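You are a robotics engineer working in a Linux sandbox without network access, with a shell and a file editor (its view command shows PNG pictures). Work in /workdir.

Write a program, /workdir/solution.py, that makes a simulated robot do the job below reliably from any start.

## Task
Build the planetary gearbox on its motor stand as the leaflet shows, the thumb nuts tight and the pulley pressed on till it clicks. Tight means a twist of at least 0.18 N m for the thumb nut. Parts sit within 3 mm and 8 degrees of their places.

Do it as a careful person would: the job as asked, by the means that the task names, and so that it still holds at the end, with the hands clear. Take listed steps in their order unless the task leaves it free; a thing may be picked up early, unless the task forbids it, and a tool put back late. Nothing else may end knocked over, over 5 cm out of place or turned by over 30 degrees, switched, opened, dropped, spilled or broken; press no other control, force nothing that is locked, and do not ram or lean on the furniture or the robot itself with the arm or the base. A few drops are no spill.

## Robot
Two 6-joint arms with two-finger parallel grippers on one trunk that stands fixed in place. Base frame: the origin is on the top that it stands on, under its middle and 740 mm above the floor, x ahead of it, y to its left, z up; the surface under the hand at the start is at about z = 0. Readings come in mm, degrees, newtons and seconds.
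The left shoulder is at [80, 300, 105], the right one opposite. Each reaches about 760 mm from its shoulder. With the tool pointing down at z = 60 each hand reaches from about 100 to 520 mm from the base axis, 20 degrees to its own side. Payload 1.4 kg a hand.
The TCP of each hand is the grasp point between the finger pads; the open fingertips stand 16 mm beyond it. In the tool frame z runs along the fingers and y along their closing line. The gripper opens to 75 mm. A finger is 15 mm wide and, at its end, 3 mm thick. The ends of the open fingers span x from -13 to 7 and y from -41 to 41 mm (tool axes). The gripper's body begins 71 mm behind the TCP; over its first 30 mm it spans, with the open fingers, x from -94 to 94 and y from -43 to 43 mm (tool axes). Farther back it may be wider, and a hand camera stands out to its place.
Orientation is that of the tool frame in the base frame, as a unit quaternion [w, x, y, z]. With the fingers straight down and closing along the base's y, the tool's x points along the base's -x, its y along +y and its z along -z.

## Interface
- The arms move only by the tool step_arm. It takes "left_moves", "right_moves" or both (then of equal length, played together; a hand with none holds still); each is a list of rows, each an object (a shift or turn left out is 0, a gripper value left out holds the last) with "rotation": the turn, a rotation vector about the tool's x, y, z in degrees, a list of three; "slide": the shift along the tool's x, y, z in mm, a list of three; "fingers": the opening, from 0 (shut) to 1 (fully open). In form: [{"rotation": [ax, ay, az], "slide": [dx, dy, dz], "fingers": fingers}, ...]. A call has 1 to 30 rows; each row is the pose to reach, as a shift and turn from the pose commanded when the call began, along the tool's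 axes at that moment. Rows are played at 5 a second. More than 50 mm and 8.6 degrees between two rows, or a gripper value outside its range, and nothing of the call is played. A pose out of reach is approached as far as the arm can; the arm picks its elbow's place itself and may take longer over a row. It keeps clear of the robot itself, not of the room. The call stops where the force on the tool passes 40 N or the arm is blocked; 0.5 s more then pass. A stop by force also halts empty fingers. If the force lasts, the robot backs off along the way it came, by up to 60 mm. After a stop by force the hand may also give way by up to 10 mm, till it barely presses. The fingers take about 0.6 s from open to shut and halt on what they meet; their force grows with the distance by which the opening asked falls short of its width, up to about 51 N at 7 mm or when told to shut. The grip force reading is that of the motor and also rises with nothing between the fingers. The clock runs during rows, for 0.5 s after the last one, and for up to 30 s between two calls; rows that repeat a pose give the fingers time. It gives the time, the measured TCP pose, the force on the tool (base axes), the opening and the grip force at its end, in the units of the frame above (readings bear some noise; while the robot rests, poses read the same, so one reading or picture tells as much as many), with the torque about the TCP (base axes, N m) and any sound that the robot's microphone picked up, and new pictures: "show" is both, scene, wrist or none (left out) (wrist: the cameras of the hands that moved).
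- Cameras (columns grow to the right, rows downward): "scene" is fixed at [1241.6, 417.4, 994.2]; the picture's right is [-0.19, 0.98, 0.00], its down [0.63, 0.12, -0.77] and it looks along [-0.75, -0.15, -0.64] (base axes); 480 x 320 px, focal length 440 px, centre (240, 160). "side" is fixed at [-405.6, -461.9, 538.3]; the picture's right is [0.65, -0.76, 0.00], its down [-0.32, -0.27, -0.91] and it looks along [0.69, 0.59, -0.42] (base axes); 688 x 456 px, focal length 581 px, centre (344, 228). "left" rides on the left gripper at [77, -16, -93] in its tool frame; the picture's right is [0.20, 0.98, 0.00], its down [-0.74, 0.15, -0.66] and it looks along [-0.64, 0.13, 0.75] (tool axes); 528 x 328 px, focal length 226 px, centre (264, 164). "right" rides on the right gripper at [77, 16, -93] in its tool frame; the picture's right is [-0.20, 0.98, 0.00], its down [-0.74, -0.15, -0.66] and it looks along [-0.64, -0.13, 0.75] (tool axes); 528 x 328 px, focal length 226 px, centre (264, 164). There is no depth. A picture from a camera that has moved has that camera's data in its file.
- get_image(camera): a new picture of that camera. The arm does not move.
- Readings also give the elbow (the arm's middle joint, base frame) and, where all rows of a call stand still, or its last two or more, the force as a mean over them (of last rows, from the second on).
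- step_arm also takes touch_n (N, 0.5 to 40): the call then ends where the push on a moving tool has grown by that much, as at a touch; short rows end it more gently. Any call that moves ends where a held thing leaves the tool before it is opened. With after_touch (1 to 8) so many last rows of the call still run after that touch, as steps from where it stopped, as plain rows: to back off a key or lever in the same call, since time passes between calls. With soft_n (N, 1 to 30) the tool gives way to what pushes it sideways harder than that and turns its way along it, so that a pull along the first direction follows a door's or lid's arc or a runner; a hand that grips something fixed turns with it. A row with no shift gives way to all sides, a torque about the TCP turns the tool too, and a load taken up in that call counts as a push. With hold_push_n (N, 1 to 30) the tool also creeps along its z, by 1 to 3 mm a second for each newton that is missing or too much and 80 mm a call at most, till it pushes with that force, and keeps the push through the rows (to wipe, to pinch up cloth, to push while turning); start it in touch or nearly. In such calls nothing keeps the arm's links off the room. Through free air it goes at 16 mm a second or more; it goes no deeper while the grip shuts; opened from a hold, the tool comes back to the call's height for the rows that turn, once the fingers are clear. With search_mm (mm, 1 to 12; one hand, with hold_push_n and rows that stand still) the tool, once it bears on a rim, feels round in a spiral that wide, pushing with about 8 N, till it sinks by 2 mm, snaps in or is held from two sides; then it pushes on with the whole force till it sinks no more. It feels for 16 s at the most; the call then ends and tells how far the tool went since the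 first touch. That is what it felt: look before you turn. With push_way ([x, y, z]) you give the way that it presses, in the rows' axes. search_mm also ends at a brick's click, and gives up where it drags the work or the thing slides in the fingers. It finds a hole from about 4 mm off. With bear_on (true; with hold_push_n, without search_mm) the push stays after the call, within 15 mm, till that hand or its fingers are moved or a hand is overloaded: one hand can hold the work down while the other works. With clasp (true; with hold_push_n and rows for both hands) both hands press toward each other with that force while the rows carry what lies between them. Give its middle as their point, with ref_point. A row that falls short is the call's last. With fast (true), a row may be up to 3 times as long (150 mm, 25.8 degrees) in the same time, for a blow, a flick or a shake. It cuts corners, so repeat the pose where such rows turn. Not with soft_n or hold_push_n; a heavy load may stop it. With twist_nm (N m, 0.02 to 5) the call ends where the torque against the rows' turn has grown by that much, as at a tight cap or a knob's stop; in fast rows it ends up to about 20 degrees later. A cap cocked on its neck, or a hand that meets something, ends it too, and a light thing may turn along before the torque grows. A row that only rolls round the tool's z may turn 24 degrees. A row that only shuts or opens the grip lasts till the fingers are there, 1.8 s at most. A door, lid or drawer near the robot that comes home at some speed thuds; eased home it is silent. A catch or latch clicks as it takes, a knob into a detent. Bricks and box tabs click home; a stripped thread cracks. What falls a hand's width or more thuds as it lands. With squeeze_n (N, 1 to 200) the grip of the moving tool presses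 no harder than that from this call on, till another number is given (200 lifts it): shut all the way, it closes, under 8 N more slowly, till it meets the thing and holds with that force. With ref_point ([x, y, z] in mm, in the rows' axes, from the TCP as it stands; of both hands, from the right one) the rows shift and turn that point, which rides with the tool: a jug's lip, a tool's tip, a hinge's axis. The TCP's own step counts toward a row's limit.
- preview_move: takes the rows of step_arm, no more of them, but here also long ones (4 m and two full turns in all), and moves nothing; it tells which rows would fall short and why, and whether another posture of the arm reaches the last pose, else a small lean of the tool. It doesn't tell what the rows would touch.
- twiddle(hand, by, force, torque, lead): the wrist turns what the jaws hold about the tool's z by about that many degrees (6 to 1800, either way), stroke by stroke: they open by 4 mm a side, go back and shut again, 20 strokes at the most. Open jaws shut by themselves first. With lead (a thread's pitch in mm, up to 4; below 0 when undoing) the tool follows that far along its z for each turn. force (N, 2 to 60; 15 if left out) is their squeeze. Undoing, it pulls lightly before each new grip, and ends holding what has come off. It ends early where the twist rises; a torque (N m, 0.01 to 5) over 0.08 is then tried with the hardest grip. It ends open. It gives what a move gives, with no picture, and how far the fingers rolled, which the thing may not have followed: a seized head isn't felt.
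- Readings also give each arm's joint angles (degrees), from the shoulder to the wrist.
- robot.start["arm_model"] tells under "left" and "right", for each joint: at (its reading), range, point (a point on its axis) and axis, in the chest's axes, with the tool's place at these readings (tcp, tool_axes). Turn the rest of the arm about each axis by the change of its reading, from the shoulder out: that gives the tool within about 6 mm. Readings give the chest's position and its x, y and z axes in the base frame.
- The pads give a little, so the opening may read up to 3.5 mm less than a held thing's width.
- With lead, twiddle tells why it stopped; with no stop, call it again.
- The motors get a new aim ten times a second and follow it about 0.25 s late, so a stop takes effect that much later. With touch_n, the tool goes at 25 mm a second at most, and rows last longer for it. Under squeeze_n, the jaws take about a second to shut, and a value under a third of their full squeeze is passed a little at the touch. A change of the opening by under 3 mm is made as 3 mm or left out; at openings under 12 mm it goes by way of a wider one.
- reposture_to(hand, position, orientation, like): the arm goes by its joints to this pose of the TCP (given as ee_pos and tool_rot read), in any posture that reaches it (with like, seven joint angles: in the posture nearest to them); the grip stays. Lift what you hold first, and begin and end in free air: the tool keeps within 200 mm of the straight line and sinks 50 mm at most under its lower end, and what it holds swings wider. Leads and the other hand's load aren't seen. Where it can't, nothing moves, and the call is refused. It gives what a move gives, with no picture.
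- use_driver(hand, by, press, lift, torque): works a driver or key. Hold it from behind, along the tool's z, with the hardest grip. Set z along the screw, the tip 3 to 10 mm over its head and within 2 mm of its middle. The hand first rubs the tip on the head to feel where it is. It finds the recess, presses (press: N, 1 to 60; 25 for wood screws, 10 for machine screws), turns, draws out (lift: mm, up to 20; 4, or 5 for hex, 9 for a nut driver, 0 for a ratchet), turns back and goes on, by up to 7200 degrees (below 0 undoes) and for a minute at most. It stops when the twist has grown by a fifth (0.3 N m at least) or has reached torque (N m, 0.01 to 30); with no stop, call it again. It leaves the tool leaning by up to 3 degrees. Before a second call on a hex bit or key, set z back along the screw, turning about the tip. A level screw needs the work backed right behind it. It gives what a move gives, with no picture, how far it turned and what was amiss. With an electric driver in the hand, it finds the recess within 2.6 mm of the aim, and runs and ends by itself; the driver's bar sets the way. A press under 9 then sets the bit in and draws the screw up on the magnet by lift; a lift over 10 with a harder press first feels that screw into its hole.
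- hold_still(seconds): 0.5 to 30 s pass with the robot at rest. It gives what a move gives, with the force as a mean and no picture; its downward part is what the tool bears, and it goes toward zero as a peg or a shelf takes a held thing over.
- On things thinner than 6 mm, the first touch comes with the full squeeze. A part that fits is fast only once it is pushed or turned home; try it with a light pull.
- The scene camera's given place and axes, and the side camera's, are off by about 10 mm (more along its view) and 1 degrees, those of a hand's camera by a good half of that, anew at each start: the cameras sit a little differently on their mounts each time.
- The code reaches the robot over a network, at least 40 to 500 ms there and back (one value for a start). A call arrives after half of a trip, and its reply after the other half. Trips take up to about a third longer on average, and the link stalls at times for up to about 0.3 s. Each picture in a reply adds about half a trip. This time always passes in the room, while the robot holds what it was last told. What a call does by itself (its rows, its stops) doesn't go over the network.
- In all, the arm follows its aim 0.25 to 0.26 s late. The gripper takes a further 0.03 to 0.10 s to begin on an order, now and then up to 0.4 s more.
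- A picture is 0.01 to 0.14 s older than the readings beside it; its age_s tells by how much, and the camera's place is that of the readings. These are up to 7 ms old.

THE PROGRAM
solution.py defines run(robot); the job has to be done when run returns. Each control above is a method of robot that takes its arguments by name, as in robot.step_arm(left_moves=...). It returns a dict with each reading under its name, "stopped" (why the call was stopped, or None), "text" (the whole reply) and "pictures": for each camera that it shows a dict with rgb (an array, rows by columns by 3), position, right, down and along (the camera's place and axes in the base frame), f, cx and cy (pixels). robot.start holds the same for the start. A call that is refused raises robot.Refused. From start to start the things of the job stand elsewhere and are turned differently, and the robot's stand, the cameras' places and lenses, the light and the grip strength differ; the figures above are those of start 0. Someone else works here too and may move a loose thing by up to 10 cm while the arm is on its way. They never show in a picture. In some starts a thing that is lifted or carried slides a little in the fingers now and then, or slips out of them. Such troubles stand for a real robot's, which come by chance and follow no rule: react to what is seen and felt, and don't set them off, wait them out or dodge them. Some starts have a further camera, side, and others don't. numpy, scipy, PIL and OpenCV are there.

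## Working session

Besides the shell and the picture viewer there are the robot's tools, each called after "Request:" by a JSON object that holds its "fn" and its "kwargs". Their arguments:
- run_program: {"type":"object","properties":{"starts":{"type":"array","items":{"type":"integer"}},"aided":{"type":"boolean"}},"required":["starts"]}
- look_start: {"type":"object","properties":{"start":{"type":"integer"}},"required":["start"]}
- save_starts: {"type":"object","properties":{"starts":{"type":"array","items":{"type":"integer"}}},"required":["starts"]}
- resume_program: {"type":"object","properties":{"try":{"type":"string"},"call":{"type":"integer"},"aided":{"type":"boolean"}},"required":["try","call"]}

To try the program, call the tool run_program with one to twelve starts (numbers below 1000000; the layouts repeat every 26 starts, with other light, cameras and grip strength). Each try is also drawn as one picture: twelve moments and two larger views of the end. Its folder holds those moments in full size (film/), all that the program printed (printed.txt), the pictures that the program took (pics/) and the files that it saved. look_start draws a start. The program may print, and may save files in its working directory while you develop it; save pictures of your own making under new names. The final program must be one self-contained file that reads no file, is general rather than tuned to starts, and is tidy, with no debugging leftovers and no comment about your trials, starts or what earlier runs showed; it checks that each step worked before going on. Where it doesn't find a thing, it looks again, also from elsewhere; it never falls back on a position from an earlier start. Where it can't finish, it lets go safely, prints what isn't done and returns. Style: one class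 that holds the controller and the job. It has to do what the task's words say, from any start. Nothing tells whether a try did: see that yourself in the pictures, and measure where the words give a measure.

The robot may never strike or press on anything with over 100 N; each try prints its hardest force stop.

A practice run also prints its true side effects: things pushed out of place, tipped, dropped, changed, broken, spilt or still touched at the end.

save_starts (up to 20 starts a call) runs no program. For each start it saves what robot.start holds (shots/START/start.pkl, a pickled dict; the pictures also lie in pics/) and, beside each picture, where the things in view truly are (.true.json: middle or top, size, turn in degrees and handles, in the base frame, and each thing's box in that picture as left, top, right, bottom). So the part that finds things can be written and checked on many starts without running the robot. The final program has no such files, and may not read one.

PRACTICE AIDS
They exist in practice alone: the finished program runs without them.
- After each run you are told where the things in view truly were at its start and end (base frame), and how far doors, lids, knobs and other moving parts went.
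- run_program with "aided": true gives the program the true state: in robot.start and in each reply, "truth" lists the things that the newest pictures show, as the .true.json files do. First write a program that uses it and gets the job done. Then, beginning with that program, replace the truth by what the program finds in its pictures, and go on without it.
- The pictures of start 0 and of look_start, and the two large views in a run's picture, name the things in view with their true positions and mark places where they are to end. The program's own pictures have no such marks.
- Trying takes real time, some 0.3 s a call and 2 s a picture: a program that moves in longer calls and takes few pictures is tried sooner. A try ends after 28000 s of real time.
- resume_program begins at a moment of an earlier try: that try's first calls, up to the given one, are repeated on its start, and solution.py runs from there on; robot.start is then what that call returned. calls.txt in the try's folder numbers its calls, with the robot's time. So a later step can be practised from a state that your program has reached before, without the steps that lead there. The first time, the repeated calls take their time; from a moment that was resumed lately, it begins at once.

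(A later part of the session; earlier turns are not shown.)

```bash
cd /workdir && ls && wc -l src/*.py dev/*.py && cat solution.py && cat dev/make.sh
```

```text
dev
layouts.py
pics
runs
shots
solution.py
src
start0
view
    94 src/a_head.py
   215 src/b_shapes.py
   114 src/c_hand.py
   168 src/d_vision.py
   147 src/e_filter.py
   255 src/f_see.py
   251 src/g_move.py
    59 src/h_find.py
   295 src/i_hand.py
    97 src/j_nut.py
    76 src/k_run.py
     3 src/z_tail.py
   136 dev/base.py
   123 dev/devjob.py
     7 dev/ed.py
    25 dev/errfit.py
    54 dev/fitdims.py
    73 dev/fitfinger.py
    47 dev/hand.py
    49 dev/initgeo.py
  1774 dev/lib.py
    67 dev/mock.py
    51 dev/models.py
    11 dev/sheet.py
    13 dev/showfit.py
    26 dev/stiff.py
    27 dev/sweeps.py
   141 dev/vis.py
  4398 total
import sys; sys.path.insert(0,'/workdir/dev')
from devjob import *
def run(robot):
    j=resume(robot,{1:(28,'nut_ready')})
    old=j.seat_now; part=j.part_now; arm=j.arms[0]
    j.raise_by(arm,28)
    j.anchor(part,j.built[14])
    j.built+=[part,part,part]
    LEAFLET[16]=('nut',14,STUDS[(np.argmin(length(STUDS-part.T[:2,3]))+1)%3],5,0,12)
    for n in 18,19,17:
        try:
            j.built=(j.built+[part]*3)[:n]; j.do_step()
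        except Exception: traceback.print_exc(file=sys.stdout,limit=-3); j.checkpoint('fail'); break
    j.withdraw()
cd /workdir/src; cat [a-z]_*.py > /workdir/dev/lib.py
```

```bash
cd /workdir && cat src/a_head.py src/b_shapes.py src/c_hand.py
```

```text
"""Builds the planetary gearbox on its motor stand.

The hand cameras find the parts by colour and measure them by fitting edge
models. One Kalman filter holds the places of all parts and the errors of both
arms. Lengths are in mm, joint angles in degrees, small turns in radians.
"""
import functools
import itertools
from types import SimpleNamespace as Record

import cv2
import numpy as np
from scipy.sparse.csgraph import dijkstra
from scipy.spatial import cKDTree
from scipy.spatial.transform import Rotation

cv2.setNumThreads(1)

# ---------------------------------------------------------------- poses


def length(v):
    return np.sqrt(np.einsum('...i,...i', v, v))


def unit(v):
    return v / (length(v)[..., None] + 1e-12)


def wrap(angle, period):
    return (angle + period / 2) % period - period / 2


def cross_matrix(v):
    return np.cross(np.eye(3), np.asarray(v)[..., None, :])


def pose(step):
    """The pose of a shift and a rotation vector, or the poses of many."""
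    step = np.array(step, float)
    T = np.zeros(step.shape[:-1] + (4, 4))
    T[..., :3, :3] = Rotation.from_rotvec(step.reshape(-1, 6)[:, 3:]).as_matrix().reshape(T.shape[:-2] + (3, 3))
    T[..., :3, 3] = step[..., :3]
    T[..., 3, 3] = 1
    return T


def place(x=0., y=0., z=0., yaw=0.):
    x, y, z, yaw = np.broadcast_arrays(x, y, z, yaw)
    return pose(np.stack([x, y, z, 0 * x, 0 * x, np.radians(yaw)], -1))


def axes_pose(axes, origin):
    U, _, V = np.linalg.svd(np.transpose(axes))
    T = place(*origin)
    T[:3, :3] = U @ V
    return T


inv = np.linalg.inv


def gap(A, B):
    """The shift and rotation vector from pose A to pose B, in A's axes."""
    D = inv(A) @ B
    turn = Rotation.from_matrix(D[..., :3, :3].reshape(-1, 3, 3)).as_rotvec()
    return np.concatenate([D[..., :3, 3], turn.reshape(D.shape[:-2] + (3,))], -1)


def apply(T, points):
    return points @ np.swapaxes(T[..., :3, :3], -1, -2) + T[..., None, :3, 3]


def adjoint(T):
    R = T[:3, :3]
    return np.block([[R, cross_matrix(T[:3, 3]) @ R], [np.zeros((3, 3)), R]])


def yaw_of(T):
    return np.degrees(np.arctan2(T[..., 1, 0], T[..., 0, 0]))


def tilt_of(T):
    return np.degrees(np.arccos(np.clip(T[..., 2, 2], -1, 1)))


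def spread(*sigmas):
    """Variances of three shifts (mm) and three turns (degrees)."""
    return np.r_[sigmas[:3], np.radians(sigmas[3:])] ** 2


def polar(radius, angle):
    return np.stack([radius * np.cos(np.radians(angle)), radius * np.sin(np.radians(angle))], -1)


# ---------------------------------------------------------------- the parts

THIRDS = np.array([0., 120., 240.])
STUDS, PINS = polar(58, THIRDS), polar(30, THIRDS)
DECK, STAGE, STUD_TOP = 56., 24.5, 122.
# The leaflet's steps: the part, which earlier one carries it (0 is the stand), where on that one, how high and how
# turned, and how far above its seat it begins to engage. Carriers and planets are turned relative to the stand.
LEAFLET = [('carrier', 0, (0, 0), DECK, 60, 4.5), ('sun', 0, (0, 0), DECK + 4.5, 0, 13),
           *[('planet', 1, pin, 4.3, 15, 18.7) for pin in PINS], ('ring', 0, (0, 0), DECK, 0, 66),
           ('geared plate', 1, (0, 0), 18.8, 0, 4.5), ('carrier', 7, (0, 0), 4.3, 60, 19),
           *[('planet', 8, pin, 4.3, 15, 18.7) for pin in PINS], ('ring', 0, (0, 0), DECK + STAGE, 0, 41.5),
           ('output plate', 8, (0, 0), 18.8, 0, 4.5), ('cover', 0, (0, 0), DECK + 2 * STAGE, 0, 17),
           *[('nut', 14, stud, 5, 0, 12) for stud in STUDS],
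           ('bearing', 14, (0, 0), 5, 0, 24), ('pulley', 13, (0, 0), 21, 0, 15)]
# How far above its seat the sliding fit of a part ends; from there on it is screwed or pressed.
RELEASE = {'nut': 6., 'bearing': 18., 'pulley': 9.}
PITCH, TIGHT = 1., 0.18
MAT, PLAIN, RED, ORANGE, YELLOW, BLUE = range(6)
KINDRED = {PLAIN: [PLAIN], RED: [RED], BLUE: [BLUE], ORANGE: [ORANGE, YELLOW], YELLOW: [YELLOW, ORANGE]}


def circle(radius, at=(0, 0), n=36):
    return polar(radius, np.arange(n) * 360 / n) + at


def threefold(outline):
    return np.vstack([outline @ place(yaw=a)[:2, :2].T for a in THIRDS])


def triangle(reach, corner):
    return threefold(polar(corner, np.linspace(-60, 60, 9)) + (reach, 0))


def lugged_disc():
    return threefold(np.vstack([polar(8.05, np.linspace(-90, 90, 11)) + STUDS[0],
                                polar(53, np.linspace(8.74, 111.26, 28))]))


def loft(rings, hole=False, blind=False, creased=True, weight=1.):
    """A solid or a hole through stacked outlines; weight tells how well its edges show."""
    return Record(rings=np.array(rings, float), hole=hole, blind=blind, creased=creased, weight=weight)


def prism(outline, *heights, **options):
    return loft([np.c_[outline, np.full(len(outline), z)] for z in heights], **options)


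def post(radius, at, foot, top, chamfer, n=24, **options):
    profile = (radius, foot), (radius, top - chamfer), (radius - chamfer, top)
    return loft([np.c_[circle(r, at, n), np.full(n, z)] for r, z in profile], **options)


def teeth(count, root, tip, widths, foot, top, turn=0., weight=0.6):
    def section(z, narrowing, slope):
        side = np.array([[r, -w / 2 * narrowing, z + slope * k] for r, w, k in
                         zip((root, (root + tip) / 2, tip), widths, (0, 0.5, 1))])
        return np.vstack([side, side[::-1] * (1, -1, 1)])[::1 if tip > root else -1]
    rings = np.array([section(foot, 0.1, 1.4), section(foot + 1.8, 1, 0),
                      section(top - 1.8, 1, 0), section(top, 0.1, -1.4)])
    return [loft(apply(place(yaw=turn + 360 * i / count), rings), creased=False, weight=weight)
            for i in range(count)]


def gear(foot, top):
    return [prism(circle(12), foot, top)] + teeth(12, 12, 17.05, (3.7, 2.9, 1.7), foot, top)


def holed_plate():
    return [prism(triangle(30, 9.2), 0, 4)] + [prism(circle(5.05, p, 24), 0, 4, hole=True) for p in PINS]


def stud_holes(top):
    return [prism(circle(3.3, s, 16), 0, top, hole=True) for s in STUDS]


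def across(width, height, turns, at=(0, 0), cost=0.):
    """Grips: the middle, the fingertips' height, the turn of the closing line, the width and a cost."""
    return [(*at, height, turn, width, cost) for turn in turns]


def catalogue():
    """Every kind of part: its solids, colour, number, period of symmetry and grips."""
    any_way, tooth_gaps = np.arange(0, 360, 15), np.arange(15, 360, 30)
    gear_grips = across(33.5, 4.5, tooth_gaps) + across(33.5, 7.5, tooth_gaps, cost=0.7)
    arc = np.linspace(-26.6, 26.6, 4)
    window = np.vstack([polar(42.85, arc), polar(21, arc[::-1])])
    return {
        'stand': Record(
            colour=PLAIN, count=1, period=120, grips=[],
            lofts=[prism(triangle(58, 16), 0, 6, weight=0.5), prism(circle(30), 6, 48, weight=0),
                   prism(lugged_disc(), 48, DECK), prism(circle(17.7), DECK, DECK + 4.5),
                   post(5.55, (0, 0), DECK + 4.5, 73.2, 1.1, n=6)]
            + [prism(circle(7, s, 24), 6, 48, weight=0.3) for s in STUDS]
            + [post(2.85, s, DECK, STUD_TOP, 0.8, weight=0.6) for s in STUDS]),
        'carrier': Record(
            colour=PLAIN, count=2, period=120,
            lofts=[prism(triangle(30, 9.2), 0, 4.2), prism(circle(18.15, n=48), 0, 4.2, hole=True)]
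            + [post(4.85, p, 4.2, 23, 1.3, creased=False) for p in PINS],
            grips=[g for a, p in zip(THIRDS, PINS) for g in
                   across(61.7, 11, (a + 90, a + 270), -p / 2) + across(9.7, 9, any_way[::2], p, cost=3)]),
        'sun': Record(
            colour=YELLOW, count=1, period=60, grips=gear_grips,
            lofts=gear(0, 14) + [prism(circle(5.82, n=6), 0, 14, hole=True, weight=1.5)]),
        'planet': Record(
            colour=RED, count=6, period=30, grips=gear_grips,
            lofts=gear(0, 14) + [prism(circle(5.05, n=24), 0, 14, hole=True)]),
        'ring': Record(
            colour=BLUE, count=2, period=120,
            lofts=[prism(lugged_disc(), 0, STAGE), prism(circle(47.9, n=72), 0, STAGE, hole=True, weight=0.5)]
            + stud_holes(STAGE) + teeth(36, 47.9, 43, (4.8, 3.6, 1.9), 0, STAGE, weight=0.2),
            grips=[g for a in range(5, 360, 10) if abs(wrap(a, 120)) > 20
                   for z, cost in ((13, 0), (17.5, 1.5)) for g in across(11, z, (a, a + 180), polar(47.7, a), cost)]),
        'geared plate': Record(
            colour=YELLOW, count=1, period=120, grips=across(33.5, 12.5, tooth_gaps),
            lofts=holed_plate() + [prism(circle(17.9, n=48), 4, 8.5, weight=0.4)] + gear(8.5, 23.5)),
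        'output plate': Record(
            colour=ORANGE, count=1, period=120, grips=across(14, 18, any_way),
            lofts=holed_plate() + [post(7, (0, 0), 4, 35.7, 1, creased=False)]),
        'cover': Record(
            colour=PLAIN, count=1, period=120, grips=across(42, 6.5, any_way),
            lofts=[prism(lugged_disc(), 0, 5), prism(circle(21, n=48), 5, 13),
                   prism(circle(16.2, n=48), 5, 13, hole=True, blind=True), prism(circle(8.85), 0, 5, hole=True)]
            + stud_holes(5) + [prism(window @ place(yaw=a + 60)[:2, :2].T, 0, 5, hole=True) for a in THIRDS]),
        'nut': Record(
            colour=PLAIN, count=3, period=0, grips=across(25.5, 3.5, any_way),
            lofts=[prism(circle(7.1), 0, 4.3, weight=0.2), prism(circle(12.7), 4.3, 13.2),
                   prism(circle(4.6, n=16), 13.2, 13.3, weight=1.5),
                   prism(circle(3.2, n=16), 0, 13.3, hole=True, weight=1.5)]),
        'bearing': Record(
            colour=PLAIN, count=1, period=0, grips=across(32, 3, any_way),
            lofts=[prism(circle(16.05, n=48), 0, 9), prism(circle(13.25), 8.9, 9, hole=True),
                   prism(circle(9.95), 8.9, 9), prism(circle(7.35), 0, 9, hole=True)]),
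        'pulley': Record(
            colour=PLAIN, count=1, period=0, grips=across(40, 3, any_way),
            lofts=[prism(circle(20.1, n=48), 0, 1.5), prism(circle(17, n=48), 1.5, 16.5, weight=0.3),
                   prism(circle(20.1, n=48), 16.5, 18), prism(circle(7.35), 0, 18, hole=True)]),
    }


def edge_model(lofts, step=1.5):
    """Points on the edges of the solids, with their direction and the normals of both faces."""
    rows = []
    for solid in lofts:
        S = solid.rings[:, ::-1] if solid.hole else solid.rings
        N = np.roll(S, -1, 1)
        walls = unit(np.cross(N[:-1] - S[:-1] + N[1:] - S[1:], S[1:] - S[:-1] + N[1:] - N[:-1]))
        up = np.zeros_like(walls[:1]) + (0, 0, 1)
        faces = np.concatenate([up if solid.blind else -up, walls, up])
        for rim, group in (1, (S, N, faces[:-1], faces[1:])), (0, (S[:-1], S[1:], np.roll(walls, 1, 1), walls)):
            A, B, one, other = (x.reshape(-1, 3) for x in group)
            crease = ((one * other).sum(1) < 0.8) & bool(solid.creased and rim)
            size = length(B - A)
            count = np.maximum(1, np.round(size / step)).astype(int)
            weight = solid.weight * np.minimum(size / count / step, 1) * np.where(one[:, 2] < -0.99, 0.5, 1)
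            i = np.repeat(np.arange(len(A)), count * (size > 0.3) * (weight > 0))
            t = (np.arange(len(i)) - np.searchsorted(i, i) + 0.5) / count[i]
            rows.append(np.c_[A[i] + (B - A)[i] * t[:, None], unit(B - A)[i], one[i], other[i], crease[i], weight[i]])
    E = np.vstack(rows)
    return Record(points=E[:, :3], ways=E[:, 3:6], one=E[:, 6:9], other=E[:, 9:12],
                  crease=E[:, 12] > 0, weights=E[:, 13])


def build_shape(kind):
    """Adds to a catalogue entry its edges, half-millimetre voxels, surface and top faces."""
    shape = Record(**vars(kind), **vars(edge_model(kind.lofts)))
    corners = np.vstack([solid.rings.reshape(-1, 3) for solid in kind.lofts])
    shape.low, shape.high = corners.min(0) - 1, corners.max(0) + 1
    shape.radius, shape.height = length(corners[:, :2]).max(), corners[:, 2].max()
    shape.hull = np.vstack([solid.rings[:, ::2].reshape(-1, 3) for solid in kind.lofts if not solid.hole])
    V = np.zeros(np.ceil((shape.high - shape.low) * 2).astype(int)[::-1], np.uint8)
    for solid in kind.lofts:
        levels = solid.rings[:, :, 2].mean(1)
        for k, z in enumerate(shape.low[2] + (np.arange(len(V)) + 0.5) / 2):
            if levels[0] <= z < levels[-1]:
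                j = np.searchsorted(levels, z, 'right') - 1
                t = (z - levels[j]) / (levels[j + 1] - levels[j])
                outline = (solid.rings[j] * (1 - t) + solid.rings[j + 1] * t - shape.low)[:, :2]
                cv2.fillPoly(V[k], [np.round((outline * 2 - 0.5) * 16).astype(np.int32)], int(not solid.hole), shift=4)

    def core(voxels, size=3):
        inner = np.array([cv2.erode(layer, np.ones((size, size), np.uint8)) for layer in voxels])
        inner[1:-1] &= inner[:-2] & inner[2:]
        return inner

    coarse = np.ascontiguousarray(V[::2, ::2, ::2])
    surface = np.argwhere(coarse > core(coarse))[:, ::-1] + shape.low + 0.25
    shape.tree = cKDTree(surface)
    shape.sparse = surface[np.unique(np.floor(surface / 7), axis=0, return_index=True)[1]]
    top = (len(coarse) - coarse[::-1].argmax(0)) * coarse.any(0)
    top = top.astype(np.uint8)
    flat = np.argwhere((top > 0) & (cv2.erode(top, np.ones((3, 3))) == top))
    flat = flat[::len(flat) // 150 + 1]
    shape.skin = np.c_[flat[:, ::-1], top[tuple(flat.T)]] + shape.low + 0.25
    shape.voxels = core(V).view(bool)
    return shape


def hidden(shape, points, eye):
    """Which of the points the shape hides from the eye, all in the shape's frame."""
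    rays = unit(eye - points)
    rays = np.where(np.abs(rays) < 1e-6, 1e-6, rays)
    a, b = (shape.low - points) / rays, (shape.high - points) / rays
    enter, leave = np.maximum(np.minimum(a, b).max(1), 0.6), np.maximum(a, b).min(1)
    result = np.zeros(len(points), bool)
    i = np.nonzero(leave > enter)[0]
    if len(i):
        samples = np.linspace(0, 1, int(min((leave - enter)[i].max() / 0.9 + 2, 110)))
        t = (enter[i, None] + (leave - enter)[i, None] * samples).astype(np.float32)
        start, way = np.float32(2 * (points[i] - shape.low)), np.float32(2 * rays[i])
        cells = [np.clip((start[:, c, None] + way[:, c, None] * t).astype(np.int32), 0, shape.voxels.shape[2 - c] - 1)
                 for c in (2, 1, 0)]
        result[i] = shape.voxels[tuple(cells)].any(1)
    return result


# ---------------------------------------------------------------- the robot

JOINTS = [0, 1, 3, 4, 5, 6]
FRICTION = np.array([0.3, 0.8, 0.5, 0.6, 0.75, 0.45])  # degrees of command that a joint ignores
STIFFNESS = np.array([80, 80, 80, 10, 10, 10]) * 1000.  # N mm a radian
FULL_OPENING = 75.
TILTS = (-15, 0, 10, 20, 30, 38, 45)
DOWN = np.diag([-1., 1., -1., 1.])
# Sections of a finger in the tool frame: z, back and front x, inner and outer y.
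FINGER = np.array([[-63, -84.4, 0.0, 3.9, 29.3], [-51, -67.0, 4.4, 3.2, 25.1], [-36, -51.2, 6.4, 2.4, 17.1],
                   [-21, -37.5, 6.0, 1.3, 11.0], [-9, -26.7, 5.5, 0.6, 7.0], [-1, -19.8, 5.8, 0.2, 5.6],
                   [5, -14.2, 5.8, 0, 4.5], [10, -9.7, 5.9, 0, 3.6], [15, -5.0, 5.8, 0, 2.7]])
TIP = np.array([0.4, 0., 15.])
PINCH = np.array([-1.5, 0., 10.])
# Spheres (x, y, z, radius) round the gripper's body, and round the mast between the arms.
GRIPPER = np.array([[-44, 0, -130, 42], [-44, 0, -90, 32], [25, 0, -115, 16]]
                   + [[x, y, -82, 22] for x in (-74, -44, -12) for y in (-28, 0, 28)], float)
MAST = np.array([[*p, 25, 27] for p in circle(27, n=8)] + [[0, 0, 75, 45]]
                + [[-0.3 * (z - 70), 0, z, 30] for z in range(110, 660, 25)], float)


def finger_rings(opening):
    rings = np.array([[[back, inner, z], [front, inner, z], [front, outer, z], [back, 0.8 * outer + 0.2 * inner, z]]
                      for z, back, front, inner, outer in FINGER]) + (0, opening / 2, 0)
    return rings, (rings * (1, -1, 1))[:, ::-1]


@functools.cache
def finger_spheres(opening):
    """Points on both fingers' surfaces, closer together towards the tips."""
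    spheres = []
    for z in np.r_[np.arange(-63, -20, 7), np.arange(-16, 0, 4), 3, 6, 9, 12, 15]:
        back, front, inner, outer = (np.interp(z, FINGER[:, 0], FINGER[:, c]) for c in range(1, 5))
        radius = (outer - inner) / 2
        middle = opening / 2 + inner + radius
        row = np.linspace(back + radius, front - radius, int((front - back) / (radius + 1.5)) + 1)
        spheres += [[x, side * middle, min(z, TIP[2] - radius), radius] for x in row for side in (-1, 1)]
    return np.array(spheres)


def leant(tilt):
    """The tool's turn when it points down, leant about its closing line so that it reaches farther."""
    return DOWN @ pose([0, 0, 0, 0, -np.radians(tilt), 0])


def holds_of(shape):
    """The tool's poses in a part's frame, grouped by width; poses alike by the part's symmetry share a number."""
    corners, holds = finger_rings(0)[0].reshape(-1, 3), []
    for width in sorted({grip[4] for grip in shape.grips}):
        opening, rows, keys = min(width + 14, FULL_OPENING), [], {}
        fingers = finger_spheres(round(opening))
        for (x, y, z, turn, _, cost), tilt in itertools.product([g for g in shape.grips if g[4] == width], TILTS):
            lean = leant(tilt) @ place(*-PINCH)
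            T = place(x, y, z - apply(lean, corners)[:, 2].min(), turn - 90) @ lean
            back = turn - turn % shape.period if shape.period else turn
            key = (*np.round(place(yaw=-back)[:2, :2] @ (x, y) + 0.001), z, turn - back, tilt)
            if (shape.tree.query(apply(T, fingers[:, :3]))[0] - fingers[:, 3]).min() > 0.8:
                rows.append((T, tilt, cost, shape.height - z, keys.setdefault(key, len(keys))))
        T, tilt, cost, depth, alike = map(np.array, zip(*rows))
        holds.append(Record(T=T, tilt=tilt, cost=cost, depth=depth.max(), alike=alike, width=width, opening=opening))
    return holds


def within_row_limits(start, poses, pace):
    """The poses, with more put before any that is farther off than one row may go, and which pose each leads to."""
    rows, sources = [], []
    for i, (before, after) in enumerate(zip([start, *poses], poses)):
        step = gap(before, after)
        count = int(max(length(step[:3]) / 49, np.degrees(length(step[3:])) / 8.4) / pace) + 1
        rows += list(before @ pose(np.linspace(0, 1, count + 1)[1:, None] * step))
        sources += [i] * count
    return np.array(rows), sources


def chain(arm, q):
    """How each link is displaced from the arm model's posture, at joint angles q."""
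    angle = np.radians(q - arm.at)[..., None, None]
    R = np.eye(3) + np.sin(angle) * arm.cross + (1 - np.cos(angle)) * (arm.cross @ arm.cross)
    T = np.zeros(R.shape[:-2] + (4, 4))
    T[..., :3, :3], T[..., 3, 3] = R, 1
    T[..., :3, 3] = arm.pivots - (R @ arm.pivots[..., None])[..., 0]
    for j in range(1, 6):
        T[..., j, :, :] = T[..., j - 1, :, :] @ T[..., j, :, :]
    return T


def joint_twists(arm, links, about):
    """How the point about moves and the tool turns for a radian of each joint."""
    axes = (links[..., :3, :3] @ arm.axes[..., None])[..., 0]
    pivots = (links[..., :3, :3] @ arm.pivots[..., None])[..., 0] + links[..., :3, 3]
    return np.swapaxes(np.concatenate([np.cross(axes, about[..., None, :] - pivots), axes], -1), -1, -2)


def solve_joints(arm, goals, q, low, high, firmness=200., rounds=25):
    """Joint angles for tool poses, begun at q, and by how much they miss; firmness weighs the turn."""
    q = np.clip(np.broadcast_to(q, goals.shape[:-2] + (6,)), low, high)
    weights = np.array([1, 1, 1, firmness, firmness, firmness])
    for _ in range(rounds):
        links = chain(arm, q)
        T = links[..., 5, :, :] @ arm.home
        miss = (T[..., :3, :3] @ gap(T, goals).reshape(q.shape[:-1] + (2, 3, 1))[..., 0].swapaxes(-1, -2))
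        miss = miss.swapaxes(-1, -2).reshape(q.shape) * weights
        if np.abs(miss).max() < 0.01:
            break
        J = joint_twists(arm, links, T[..., :3, 3]) * weights[:, None]
        pull = (miss[..., None, :] @ J)[..., 0, :]
        J = J * ~(((q <= low) & (pull < 0)) | ((q >= high) & (pull > 0)))[..., None, :]
        Jt = np.swapaxes(J, -1, -2)
        damping = (20 + 10 * length(miss))[..., None, None] * np.eye(6)
        step = np.degrees(np.linalg.solve(Jt @ J + damping, Jt @ miss[..., None]))[..., 0]
        q = np.clip(q + step / np.maximum(1, np.abs(step).max(-1, keepdims=True) / 25), low, high)
    return q, length(miss)
```

```bash
cd /workdir && cat src/d_vision.py src/e_filter.py
```

```text
# ---------------------------------------------------------------- pictures


def make_view(picture):
    """A picture with what the edge fits need of it."""
    image = cv2.GaussianBlur(picture['rgb'].astype(np.float32), (0, 0), 0.6)
    gx, gy = cv2.Sobel(image, -1, 1, 0, scale=1 / 8), cv2.Sobel(image, -1, 0, 1, scale=1 / 8)
    xx, xy, yy = (gx * gx).sum(2), (gx * gy).sum(2), (gy * gy).sum(2)
    grain = np.dstack([xx - yy, 2 * xy]) / (xx + yy + 1e-3)[..., None]
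    return Record(image=image, grain=grain, contrast=np.sqrt(xx + yy), focal=picture['f'],
                  centre=np.array([picture['cx'], picture['cy']]) - 0.5, free=np.ones(image.shape[:2], bool),
                  told=axes_pose([picture['right'], picture['down'], picture['along']], picture['position']))


def colour_labels(view, mat):
    """Labels each pixel by its colour beside the mat's; also gives the mat's colour in this picture."""
    logs = np.log(cv2.GaussianBlur(view.image, (0, 0), 0.6) + 12)
    chroma = logs[..., ::2] - logs[..., 1:2]
    greenish = (chroma.sum(2) < -0.2) & (chroma[..., 0] < -0.08) & (chroma[..., 1] < 0.08) & view.free
    if greenish.mean() > 0.05:
        mat = np.median(chroma[greenish], 0)
    cast = (mat[0] - mat[1] + 0.4 * -mat.sum()) / 2
    red, blue = chroma[..., 0] - cast, chroma[..., 1] + cast
    labels = np.where(red + blue < 0.45 * mat.sum(), MAT, PLAIN).astype(np.uint8)
    labels[(blue > 0.08) & (blue - red > 0.4)] = BLUE
    warm = (red - blue > 0.4) & (red > -0.1)
    hue = blue / np.minimum(blue - red, -0.01)
    labels[warm] = np.where(hue > 0.78, YELLOW, ORANGE)[warm]
    labels[(red > 0.2) & (hue < 0.35)] = RED
    return labels, mat


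def project(view, points):
    return points[..., :2] / np.maximum(points[..., 2:], 1) * view.focal + view.centre


def in_sight(view, points):
    """Which points of the camera's frame fall on the free part of the picture, and their pixels."""
    height, width = view.free.shape
    pixels = np.round(project(view, points))
    inside = (points[..., 2] > 15) & (pixels > 2).all(-1) & (pixels < (width - 3, height - 3)).all(-1)
    column, row = np.moveaxis((pixels * inside[..., None]).astype(int), -1, 0)
    return inside & view.free[row, column], (row, column)


def outline_mask(view, groups, grow=0):
    """The pixels within the convex outline of each group of points of the camera's frame."""
    mask = np.zeros(view.free.shape, np.uint8)
    for points in groups:
        pixels = np.round(np.clip(project(view, points), -3000, 3000)).astype(np.int32)
        cv2.fillConvexPoly(mask, cv2.convexHull(pixels), 1)
    return cv2.dilate(mask, np.ones((2 * grow + 1,) * 2, np.uint8)) > 0


def unhidden(view, T, points, blockers):
    """The indices of the points of a part at T that are in sight and behind none of the blockers."""
    i = np.nonzero(in_sight(view, apply(T, points))[0])[0]
    for shape, B in blockers:
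        back = inv(B)
        i = i[~hidden(shape, apply(back @ T, points[i]), back[:3, 3])]
    return i


def contour(shape, T, every=1):
    """The indices of the model's edge points that face the camera as an outline or a crease."""
    rays = unit(inv(T)[:3, 3] - shape.points)
    one, other = (shape.one * rays).sum(1) > 0, (shape.other * rays).sum(1) > 0
    showing = ((one ^ other) | (shape.crease & one)) & (np.abs((shape.ways * rays).sum(1)) < 0.95)
    return np.nonzero(showing)[0][::every]


def edge_pixels(view, T, points, ways):
    """Where edge points lie in the picture, and their normals there."""
    pixels = project(view, apply(T, points))
    along = unit(project(view, apply(T, points + 0.1 * ways)) - pixels)
    return pixels, along[:, ::-1] * (1, -1)


def doubled(normals):
    return np.c_[normals[:, 0] ** 2 - normals[:, 1] ** 2, 2 * normals[:, 0] * normals[:, 1]]


def shift_scores(view, pixels, normals, weights, reach):
    """How well edges lie on those of the picture, for every shift up to reach."""
    if not hasattr(view, 'edges'):
        strength = view.contrast / (view.contrast + 8) * view.free
        view.edges = cv2.GaussianBlur(view.grain * np.float32(strength[..., None]), (0, 0), 1)
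    low = np.floor(pixels.min(0)).astype(int)
    size = np.ceil(pixels.max(0)).astype(int) - low + 1
    template = np.zeros((size[1], size[0], 2), np.float32)
    np.add.at(template, tuple(np.round(pixels - low).astype(int).T[::-1]), doubled(normals) * weights[:, None])
    padded = cv2.copyMakeBorder(view.edges, *[reach] * 4, cv2.BORDER_CONSTANT)
    window = padded[low[1]:low[1] + size[1] + 2 * reach, low[0]:low[0] + size[0] + 2 * reach]
    return cv2.matchTemplate(window, template, cv2.TM_CCORR) / weights.sum()


def fit_edges(view, T, points, ways, weights, prior, prior_info, widths):
    """Moves the pose T till the edge points lie on the picture's edges, matching within ever fewer pixels."""
    rows = np.arange(len(points))
    for width in widths:
        pixels, normals = edge_pixels(view, T, points, ways)
        steps = np.arange(-np.ceil(2.5 * width) - 1, np.ceil(2.5 * width) + 1.01, 0.5)
        x, y = np.float32(pixels.T[..., None] + normals.T[..., None] * steps)
        profile = cv2.remap(view.image, x, y, cv2.INTER_CUBIC, borderMode=cv2.BORDER_REPLICATE)
        slope = length(profile[:, 2:] - profile[:, :-2])
        before, peak, after = slope[:, :-2], slope[:, 1:-1], slope[:, 2:]
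        is_peak = (peak >= before) & (peak > after)
        offsets = steps[2:-2] + is_peak * 0.25 * (before - after) / np.minimum(before - 2 * peak + after, -1e-6)
        agreement = (cv2.remap(view.grain, x, y, cv2.INTER_LINEAR)[:, 2:-2] * doubled(normals)[:, None]).sum(2)
        strength = is_peak * peak ** 2 / (peak ** 2 + 60) * np.clip(0.2 + agreement, 0, 1)
        seen = apply(T, points)
        pull = (np.c_[normals, -(normals * seen[:, :2]).sum(1) / seen[:, 2]] * view.focal / seen[:, 2:]) @ T[:3, :3]
        J = np.c_[pull, np.cross(points, pull)]
        step, away = np.zeros(6), gap(prior, T)
        for _ in range(4):
            misses = offsets - (J @ step)[:, None]
            liking = strength * np.exp(-0.5 * (misses / width) ** 2)
            best = (liking * np.minimum(peak, 60) ** 0.5).argmax(1)
            trust = weights * liking[rows, best]
            info, force = (J.T * trust) @ J, J.T @ (trust * misses[rows, best])
            change = np.linalg.solve(info + prior_info, force - prior_info @ (away + step))
            step += change
        T = T @ pose(step)
    away = gap(prior, T)
    return Record(T=T, info=info, force=force - info @ change, score=trust.sum() / weights.sum(),
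                  surprise=away @ prior_info @ away)


def finger_edges(opening, eye):
    """The fingers' outline as seen from the eye: points and directions in the tool frame."""
    model = edge_model([loft(rings[1:], creased=False) for rings in finger_rings(opening)], 2.)
    i = contour(model, place(*-eye))
    i = i[model.points[i, 2] > FINGER[1, 0] + 0.1]
    return model.points[i], model.ways[i]


def find_mount(shots, told):
    """The camera's pose on the tool, from pictures of the fingers at known openings."""
    def outline(view, opening, T):
        points, ways = finger_edges(opening, inv(T)[:3, 3])
        i = in_sight(view, apply(T, points))[0]
        return points[i], ways[i], np.ones(i.sum())

    trials = []
    for depth in range(-27, 28, 3):
        T, scores = place(z=depth) @ inv(told), 0
        for view, opening in shots:
            points, ways, weights = outline(view, opening, T)
            scores = scores + shift_scores(view, *edge_pixels(view, T, points, ways), weights * (points[:, 2] > -35), 34)
        shift = (np.array(np.unravel_index(scores.argmax(), scores.shape))[::-1] - 34) * T[2, 3] / view.focal
        trials.append((scores.max(), place(*shift) @ T))
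    T = max(trials, key=lambda trial: trial[0])[1]
    to_camera = adjoint(inv(told))
    prior_info = to_camera.T @ np.diag(1 / spread(4, 4, 9, 0.4, 0.4, 0.4)) @ to_camera
    for width in 4, 3, 2, 1.5, 1, 0.8, 0.8:
        fits = [fit_edges(view, T, *outline(view, opening, T), T, 1e9 * np.eye(6), [width]) for view, opening in shots]
        T = T @ pose(np.linalg.solve(sum(f.info for f in fits) + prior_info,
                                     sum(f.force for f in fits) - prior_info @ gap(inv(told), T)))
    return inv(T)


def mask_hand(view, mount, opening):
    """Takes the gripper out of the free part of a hand camera's picture."""
    groups = [rings[k:k + 2].reshape(-1, 3) for rings in finger_rings(opening) for k in range(len(FINGER) - 1)]
    groups.append(np.array(list(itertools.product((-96, 12), (-70, 70), (-100, -64))), float))
    view.free &= ~outline_mask(view, [apply(inv(mount), points) for points in groups], 2)


# ---------------------------------------------------------------- the job

SLOTS = 44
CELL = 10.
HOVER = 14.
# How a part may have shifted unnoticed since it was last seen.
ON_MAT, IN_SEAT = np.diag(spread(2, 2, 0, 0, 0, 3)), np.diag(spread(0.2, 0.2, 0.2, 0.2, 0.2, 2))
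GRID = np.stack(np.meshgrid(np.arange(-700, 1000, CELL), np.arange(-1100, 1100, CELL), [0.], indexing='ij'), -1)[:, :, 0]


def cell_of(points):
    cells = np.round((points[..., :2] - GRID[0, 0, :2]) / CELL).astype(int)
    return tuple(np.moveaxis(np.clip(cells, 0, np.array(GRID.shape[:2]) - 1), -1, 0))


class Job:
    """The controller and the job. A step that fails and may be tried anew raises RuntimeError."""

    def __init__(self, robot):
        self.robot = robot
        self.shapes = {kind: build_shape(entry) for kind, entry in catalogue().items()}
        self.holds = {kind: holds_of(shape) for kind, shape in self.shapes.items()}
        self.covariance = np.zeros((6 * SLOTS, 6 * SLOTS))
        self.nodes, self.parts, self.built, self.stand = [], [], [], None
        self.active, self.heard, self.spent, self.node_count = None, '', set(), 0
        self.mat = np.zeros(GRID.shape[:2], bool)
        self.sharpness, self.searched = np.zeros((2,) + self.mat.shape)
        self.off_mat = np.zeros(self.mat.shape)
        self.random = np.random.default_rng(0)
        self.arms = [self.make_arm(side, robot.start) for side in ('left', 'right')]
        self.note(robot.start)

    def make_arm(self, side, start):
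        model, chest = start['arm_model'][side], np.array(start['chest position'])
        pivots, axes = np.array(model['point'])[JOINTS] + chest, unit(np.array(model['axis'])[JOINTS])
        low, high = np.array(model['range'])[JOINTS].T
        low[2] = 10
        foot = place(*pivots[0, :2])
        told = inv(self.read_pose(start, side)) @ make_view(start['pictures'][side]).told
        at = np.array(model['at'])[JOINTS]
        return self.add_node(
            np.eye(4), None, (0.5, 0.5, 0.5, 0.2, 0.2, 0.2), side=side, at=at, q=at, pivots=pivots, axes=axes,
            cross=cross_matrix(axes), low=low, high=high, foot=foot, told=told, mount=told, load=None,
            home=axes_pose(model['tool_axes'], model['tcp'] + chest), command=self.read_pose(start, side),
            mat_colour=np.array([-0.27, -0.16]),
            base=self.add_node(foot, None, (8, 8, 6, 0.3, 0.3, 0.3)),
            wrist=self.add_node(np.eye(4), None, (1.2, 1, 2, 0.4, 0.4, 0.4)),
            zeros=self.add_node(None, None, (1, 0.7, 0.7, 2.5, 2.5, 3.5), angles=np.zeros(6)))

    # -- the filter: every node is a pose relative to its parent, or an arm's joint zeros

    def add_node(self, T, parent, sigmas, **more):
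        slot = min(set(range(SLOTS)) - {node.slot for node in self.nodes})
        self.node_count += 1
        node = Record(number=self.node_count, slot=slot, span=slice(6 * slot, 6 * slot + 6), T=T, parent=parent, **more)
        self.nodes.append(node)
        self.reset(node, spread(*sigmas) if T is not None else np.radians(sigmas) ** 2)
        return node

    def reset(self, node, variances):
        self.covariance[node.span] = self.covariance[:, node.span] = 0
        self.covariance[node.span, node.span] = np.diag(variances)

    def loosen(self, node, *sigmas):
        self.covariance[node.span, node.span] += np.diag(spread(*sigmas))

    def links(self, arm, q):
        return arm.base.T @ inv(arm.foot) @ chain(arm, q + arm.zeros.angles)

    def tool(self, arm, q):
        """Where the tool truly is at the joint readings q."""
        return self.links(arm, q)[..., 5, :, :] @ arm.home @ arm.wrist.T @ arm.T

    def joints(self, arm, goals, q, margin=0.5, **options):
        """The joint readings at which the tool is truly at the goals, and by how much it misses."""
        zeros = arm.zeros.angles
        goals = arm.foot @ inv(arm.base.T) @ goals @ inv(arm.wrist.T @ arm.T)
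        q, miss = solve_joints(arm, goals, q + zeros, arm.low + zeros + margin, arm.high + zeros - margin, **options)
        return q - zeros, miss

    def where(self, node):
        if node is None:
            return np.eye(4)
        return self.tool(node, node.q) if node in self.arms else self.where(node.parent) @ node.T

    def twists(self, node):
        """How each of the filter's states moves a node, in the base frame."""
        J = np.zeros((6, 6 * SLOTS)) if node is None or node in self.arms else self.twists(node.parent)
        if node is not None:
            J[:, node.span] = adjoint(self.where(node))
        if node in self.arms:
            J[:, node.wrist.span] = J[:, node.span]
            J[:, node.base.span] = adjoint(node.base.T)
            J[:, node.zeros.span] = joint_twists(node, self.links(node, node.q), np.zeros(3))
        return J

    def relation(self, frame, node):
        """A node's pose in a frame (or for an arm, in its camera's), and how the states move it there."""
        origin, W = self.where(frame) @ getattr(frame, 'mount', np.eye(4)), self.where(node)
        return inv(origin) @ W, adjoint(inv(W)) @ (self.twists(node) - self.twists(frame))

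    def absorb(self, frame, node, measured, info, force=0.):
        """Updates all states by one measurement of a node's pose in a frame."""
        total = np.zeros(6 * SLOTS)
        for _ in range(4):
            T, J = self.relation(frame, node)
            PJ = self.covariance @ J.T
            gain = PJ @ inv(np.eye(6) + info @ J @ PJ)
            steps = (gain @ (force + info @ (gap(T, measured) + J @ total)) - total).reshape(-1, 6)
            total += steps.ravel()
            poses = pose(steps)
            for other in self.nodes:
                if other.T is None:
                    other.angles = other.angles + np.degrees(steps[other.slot])
                else:
                    other.T = other.T @ poses[other.slot]
            if np.abs(steps).max() < 2:
                break
        self.covariance -= gain @ info @ PJ.T
        self.covariance = (self.covariance + self.covariance.T) / 2

    def anchor(self, node, parent, turn=0.):
        """Hands a node to another parent, or turns it about its axis, keeping what is known of it."""
        W = self.where(node) @ place(yaw=turn)
        F = np.eye(6 * SLOTS)
        F[node.span] = adjoint(inv(W)) @ (self.twists(node) - self.twists(parent))
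        self.covariance = F @ self.covariance @ F.T
        node.T, node.parent = inv(self.where(parent)) @ W, parent

    def assume(self, frame, node, T, *sigmas):
        self.absorb(frame, node, T, np.diag(1 / spread(*sigmas)))

    def add_part(self, kind, T, parent=None, sigmas=(150, 150, 0.05, 0.05, 0.05, 10)):
        part = self.add_node(T, parent, sigmas, kind=kind, shape=self.shapes[kind],
                             turn_known=False, sharpest=0., misses=0, slack=ON_MAT)
        self.parts.append(part)
        return part

    def forget(self, part):
        self.reset(part, np.zeros(6))
        self.parts.remove(part)
        self.nodes.remove(part)

    def loose(self, kind=None):
        return [part for part in self.parts if part.parent is None and kind in (None, part.kind)]
```

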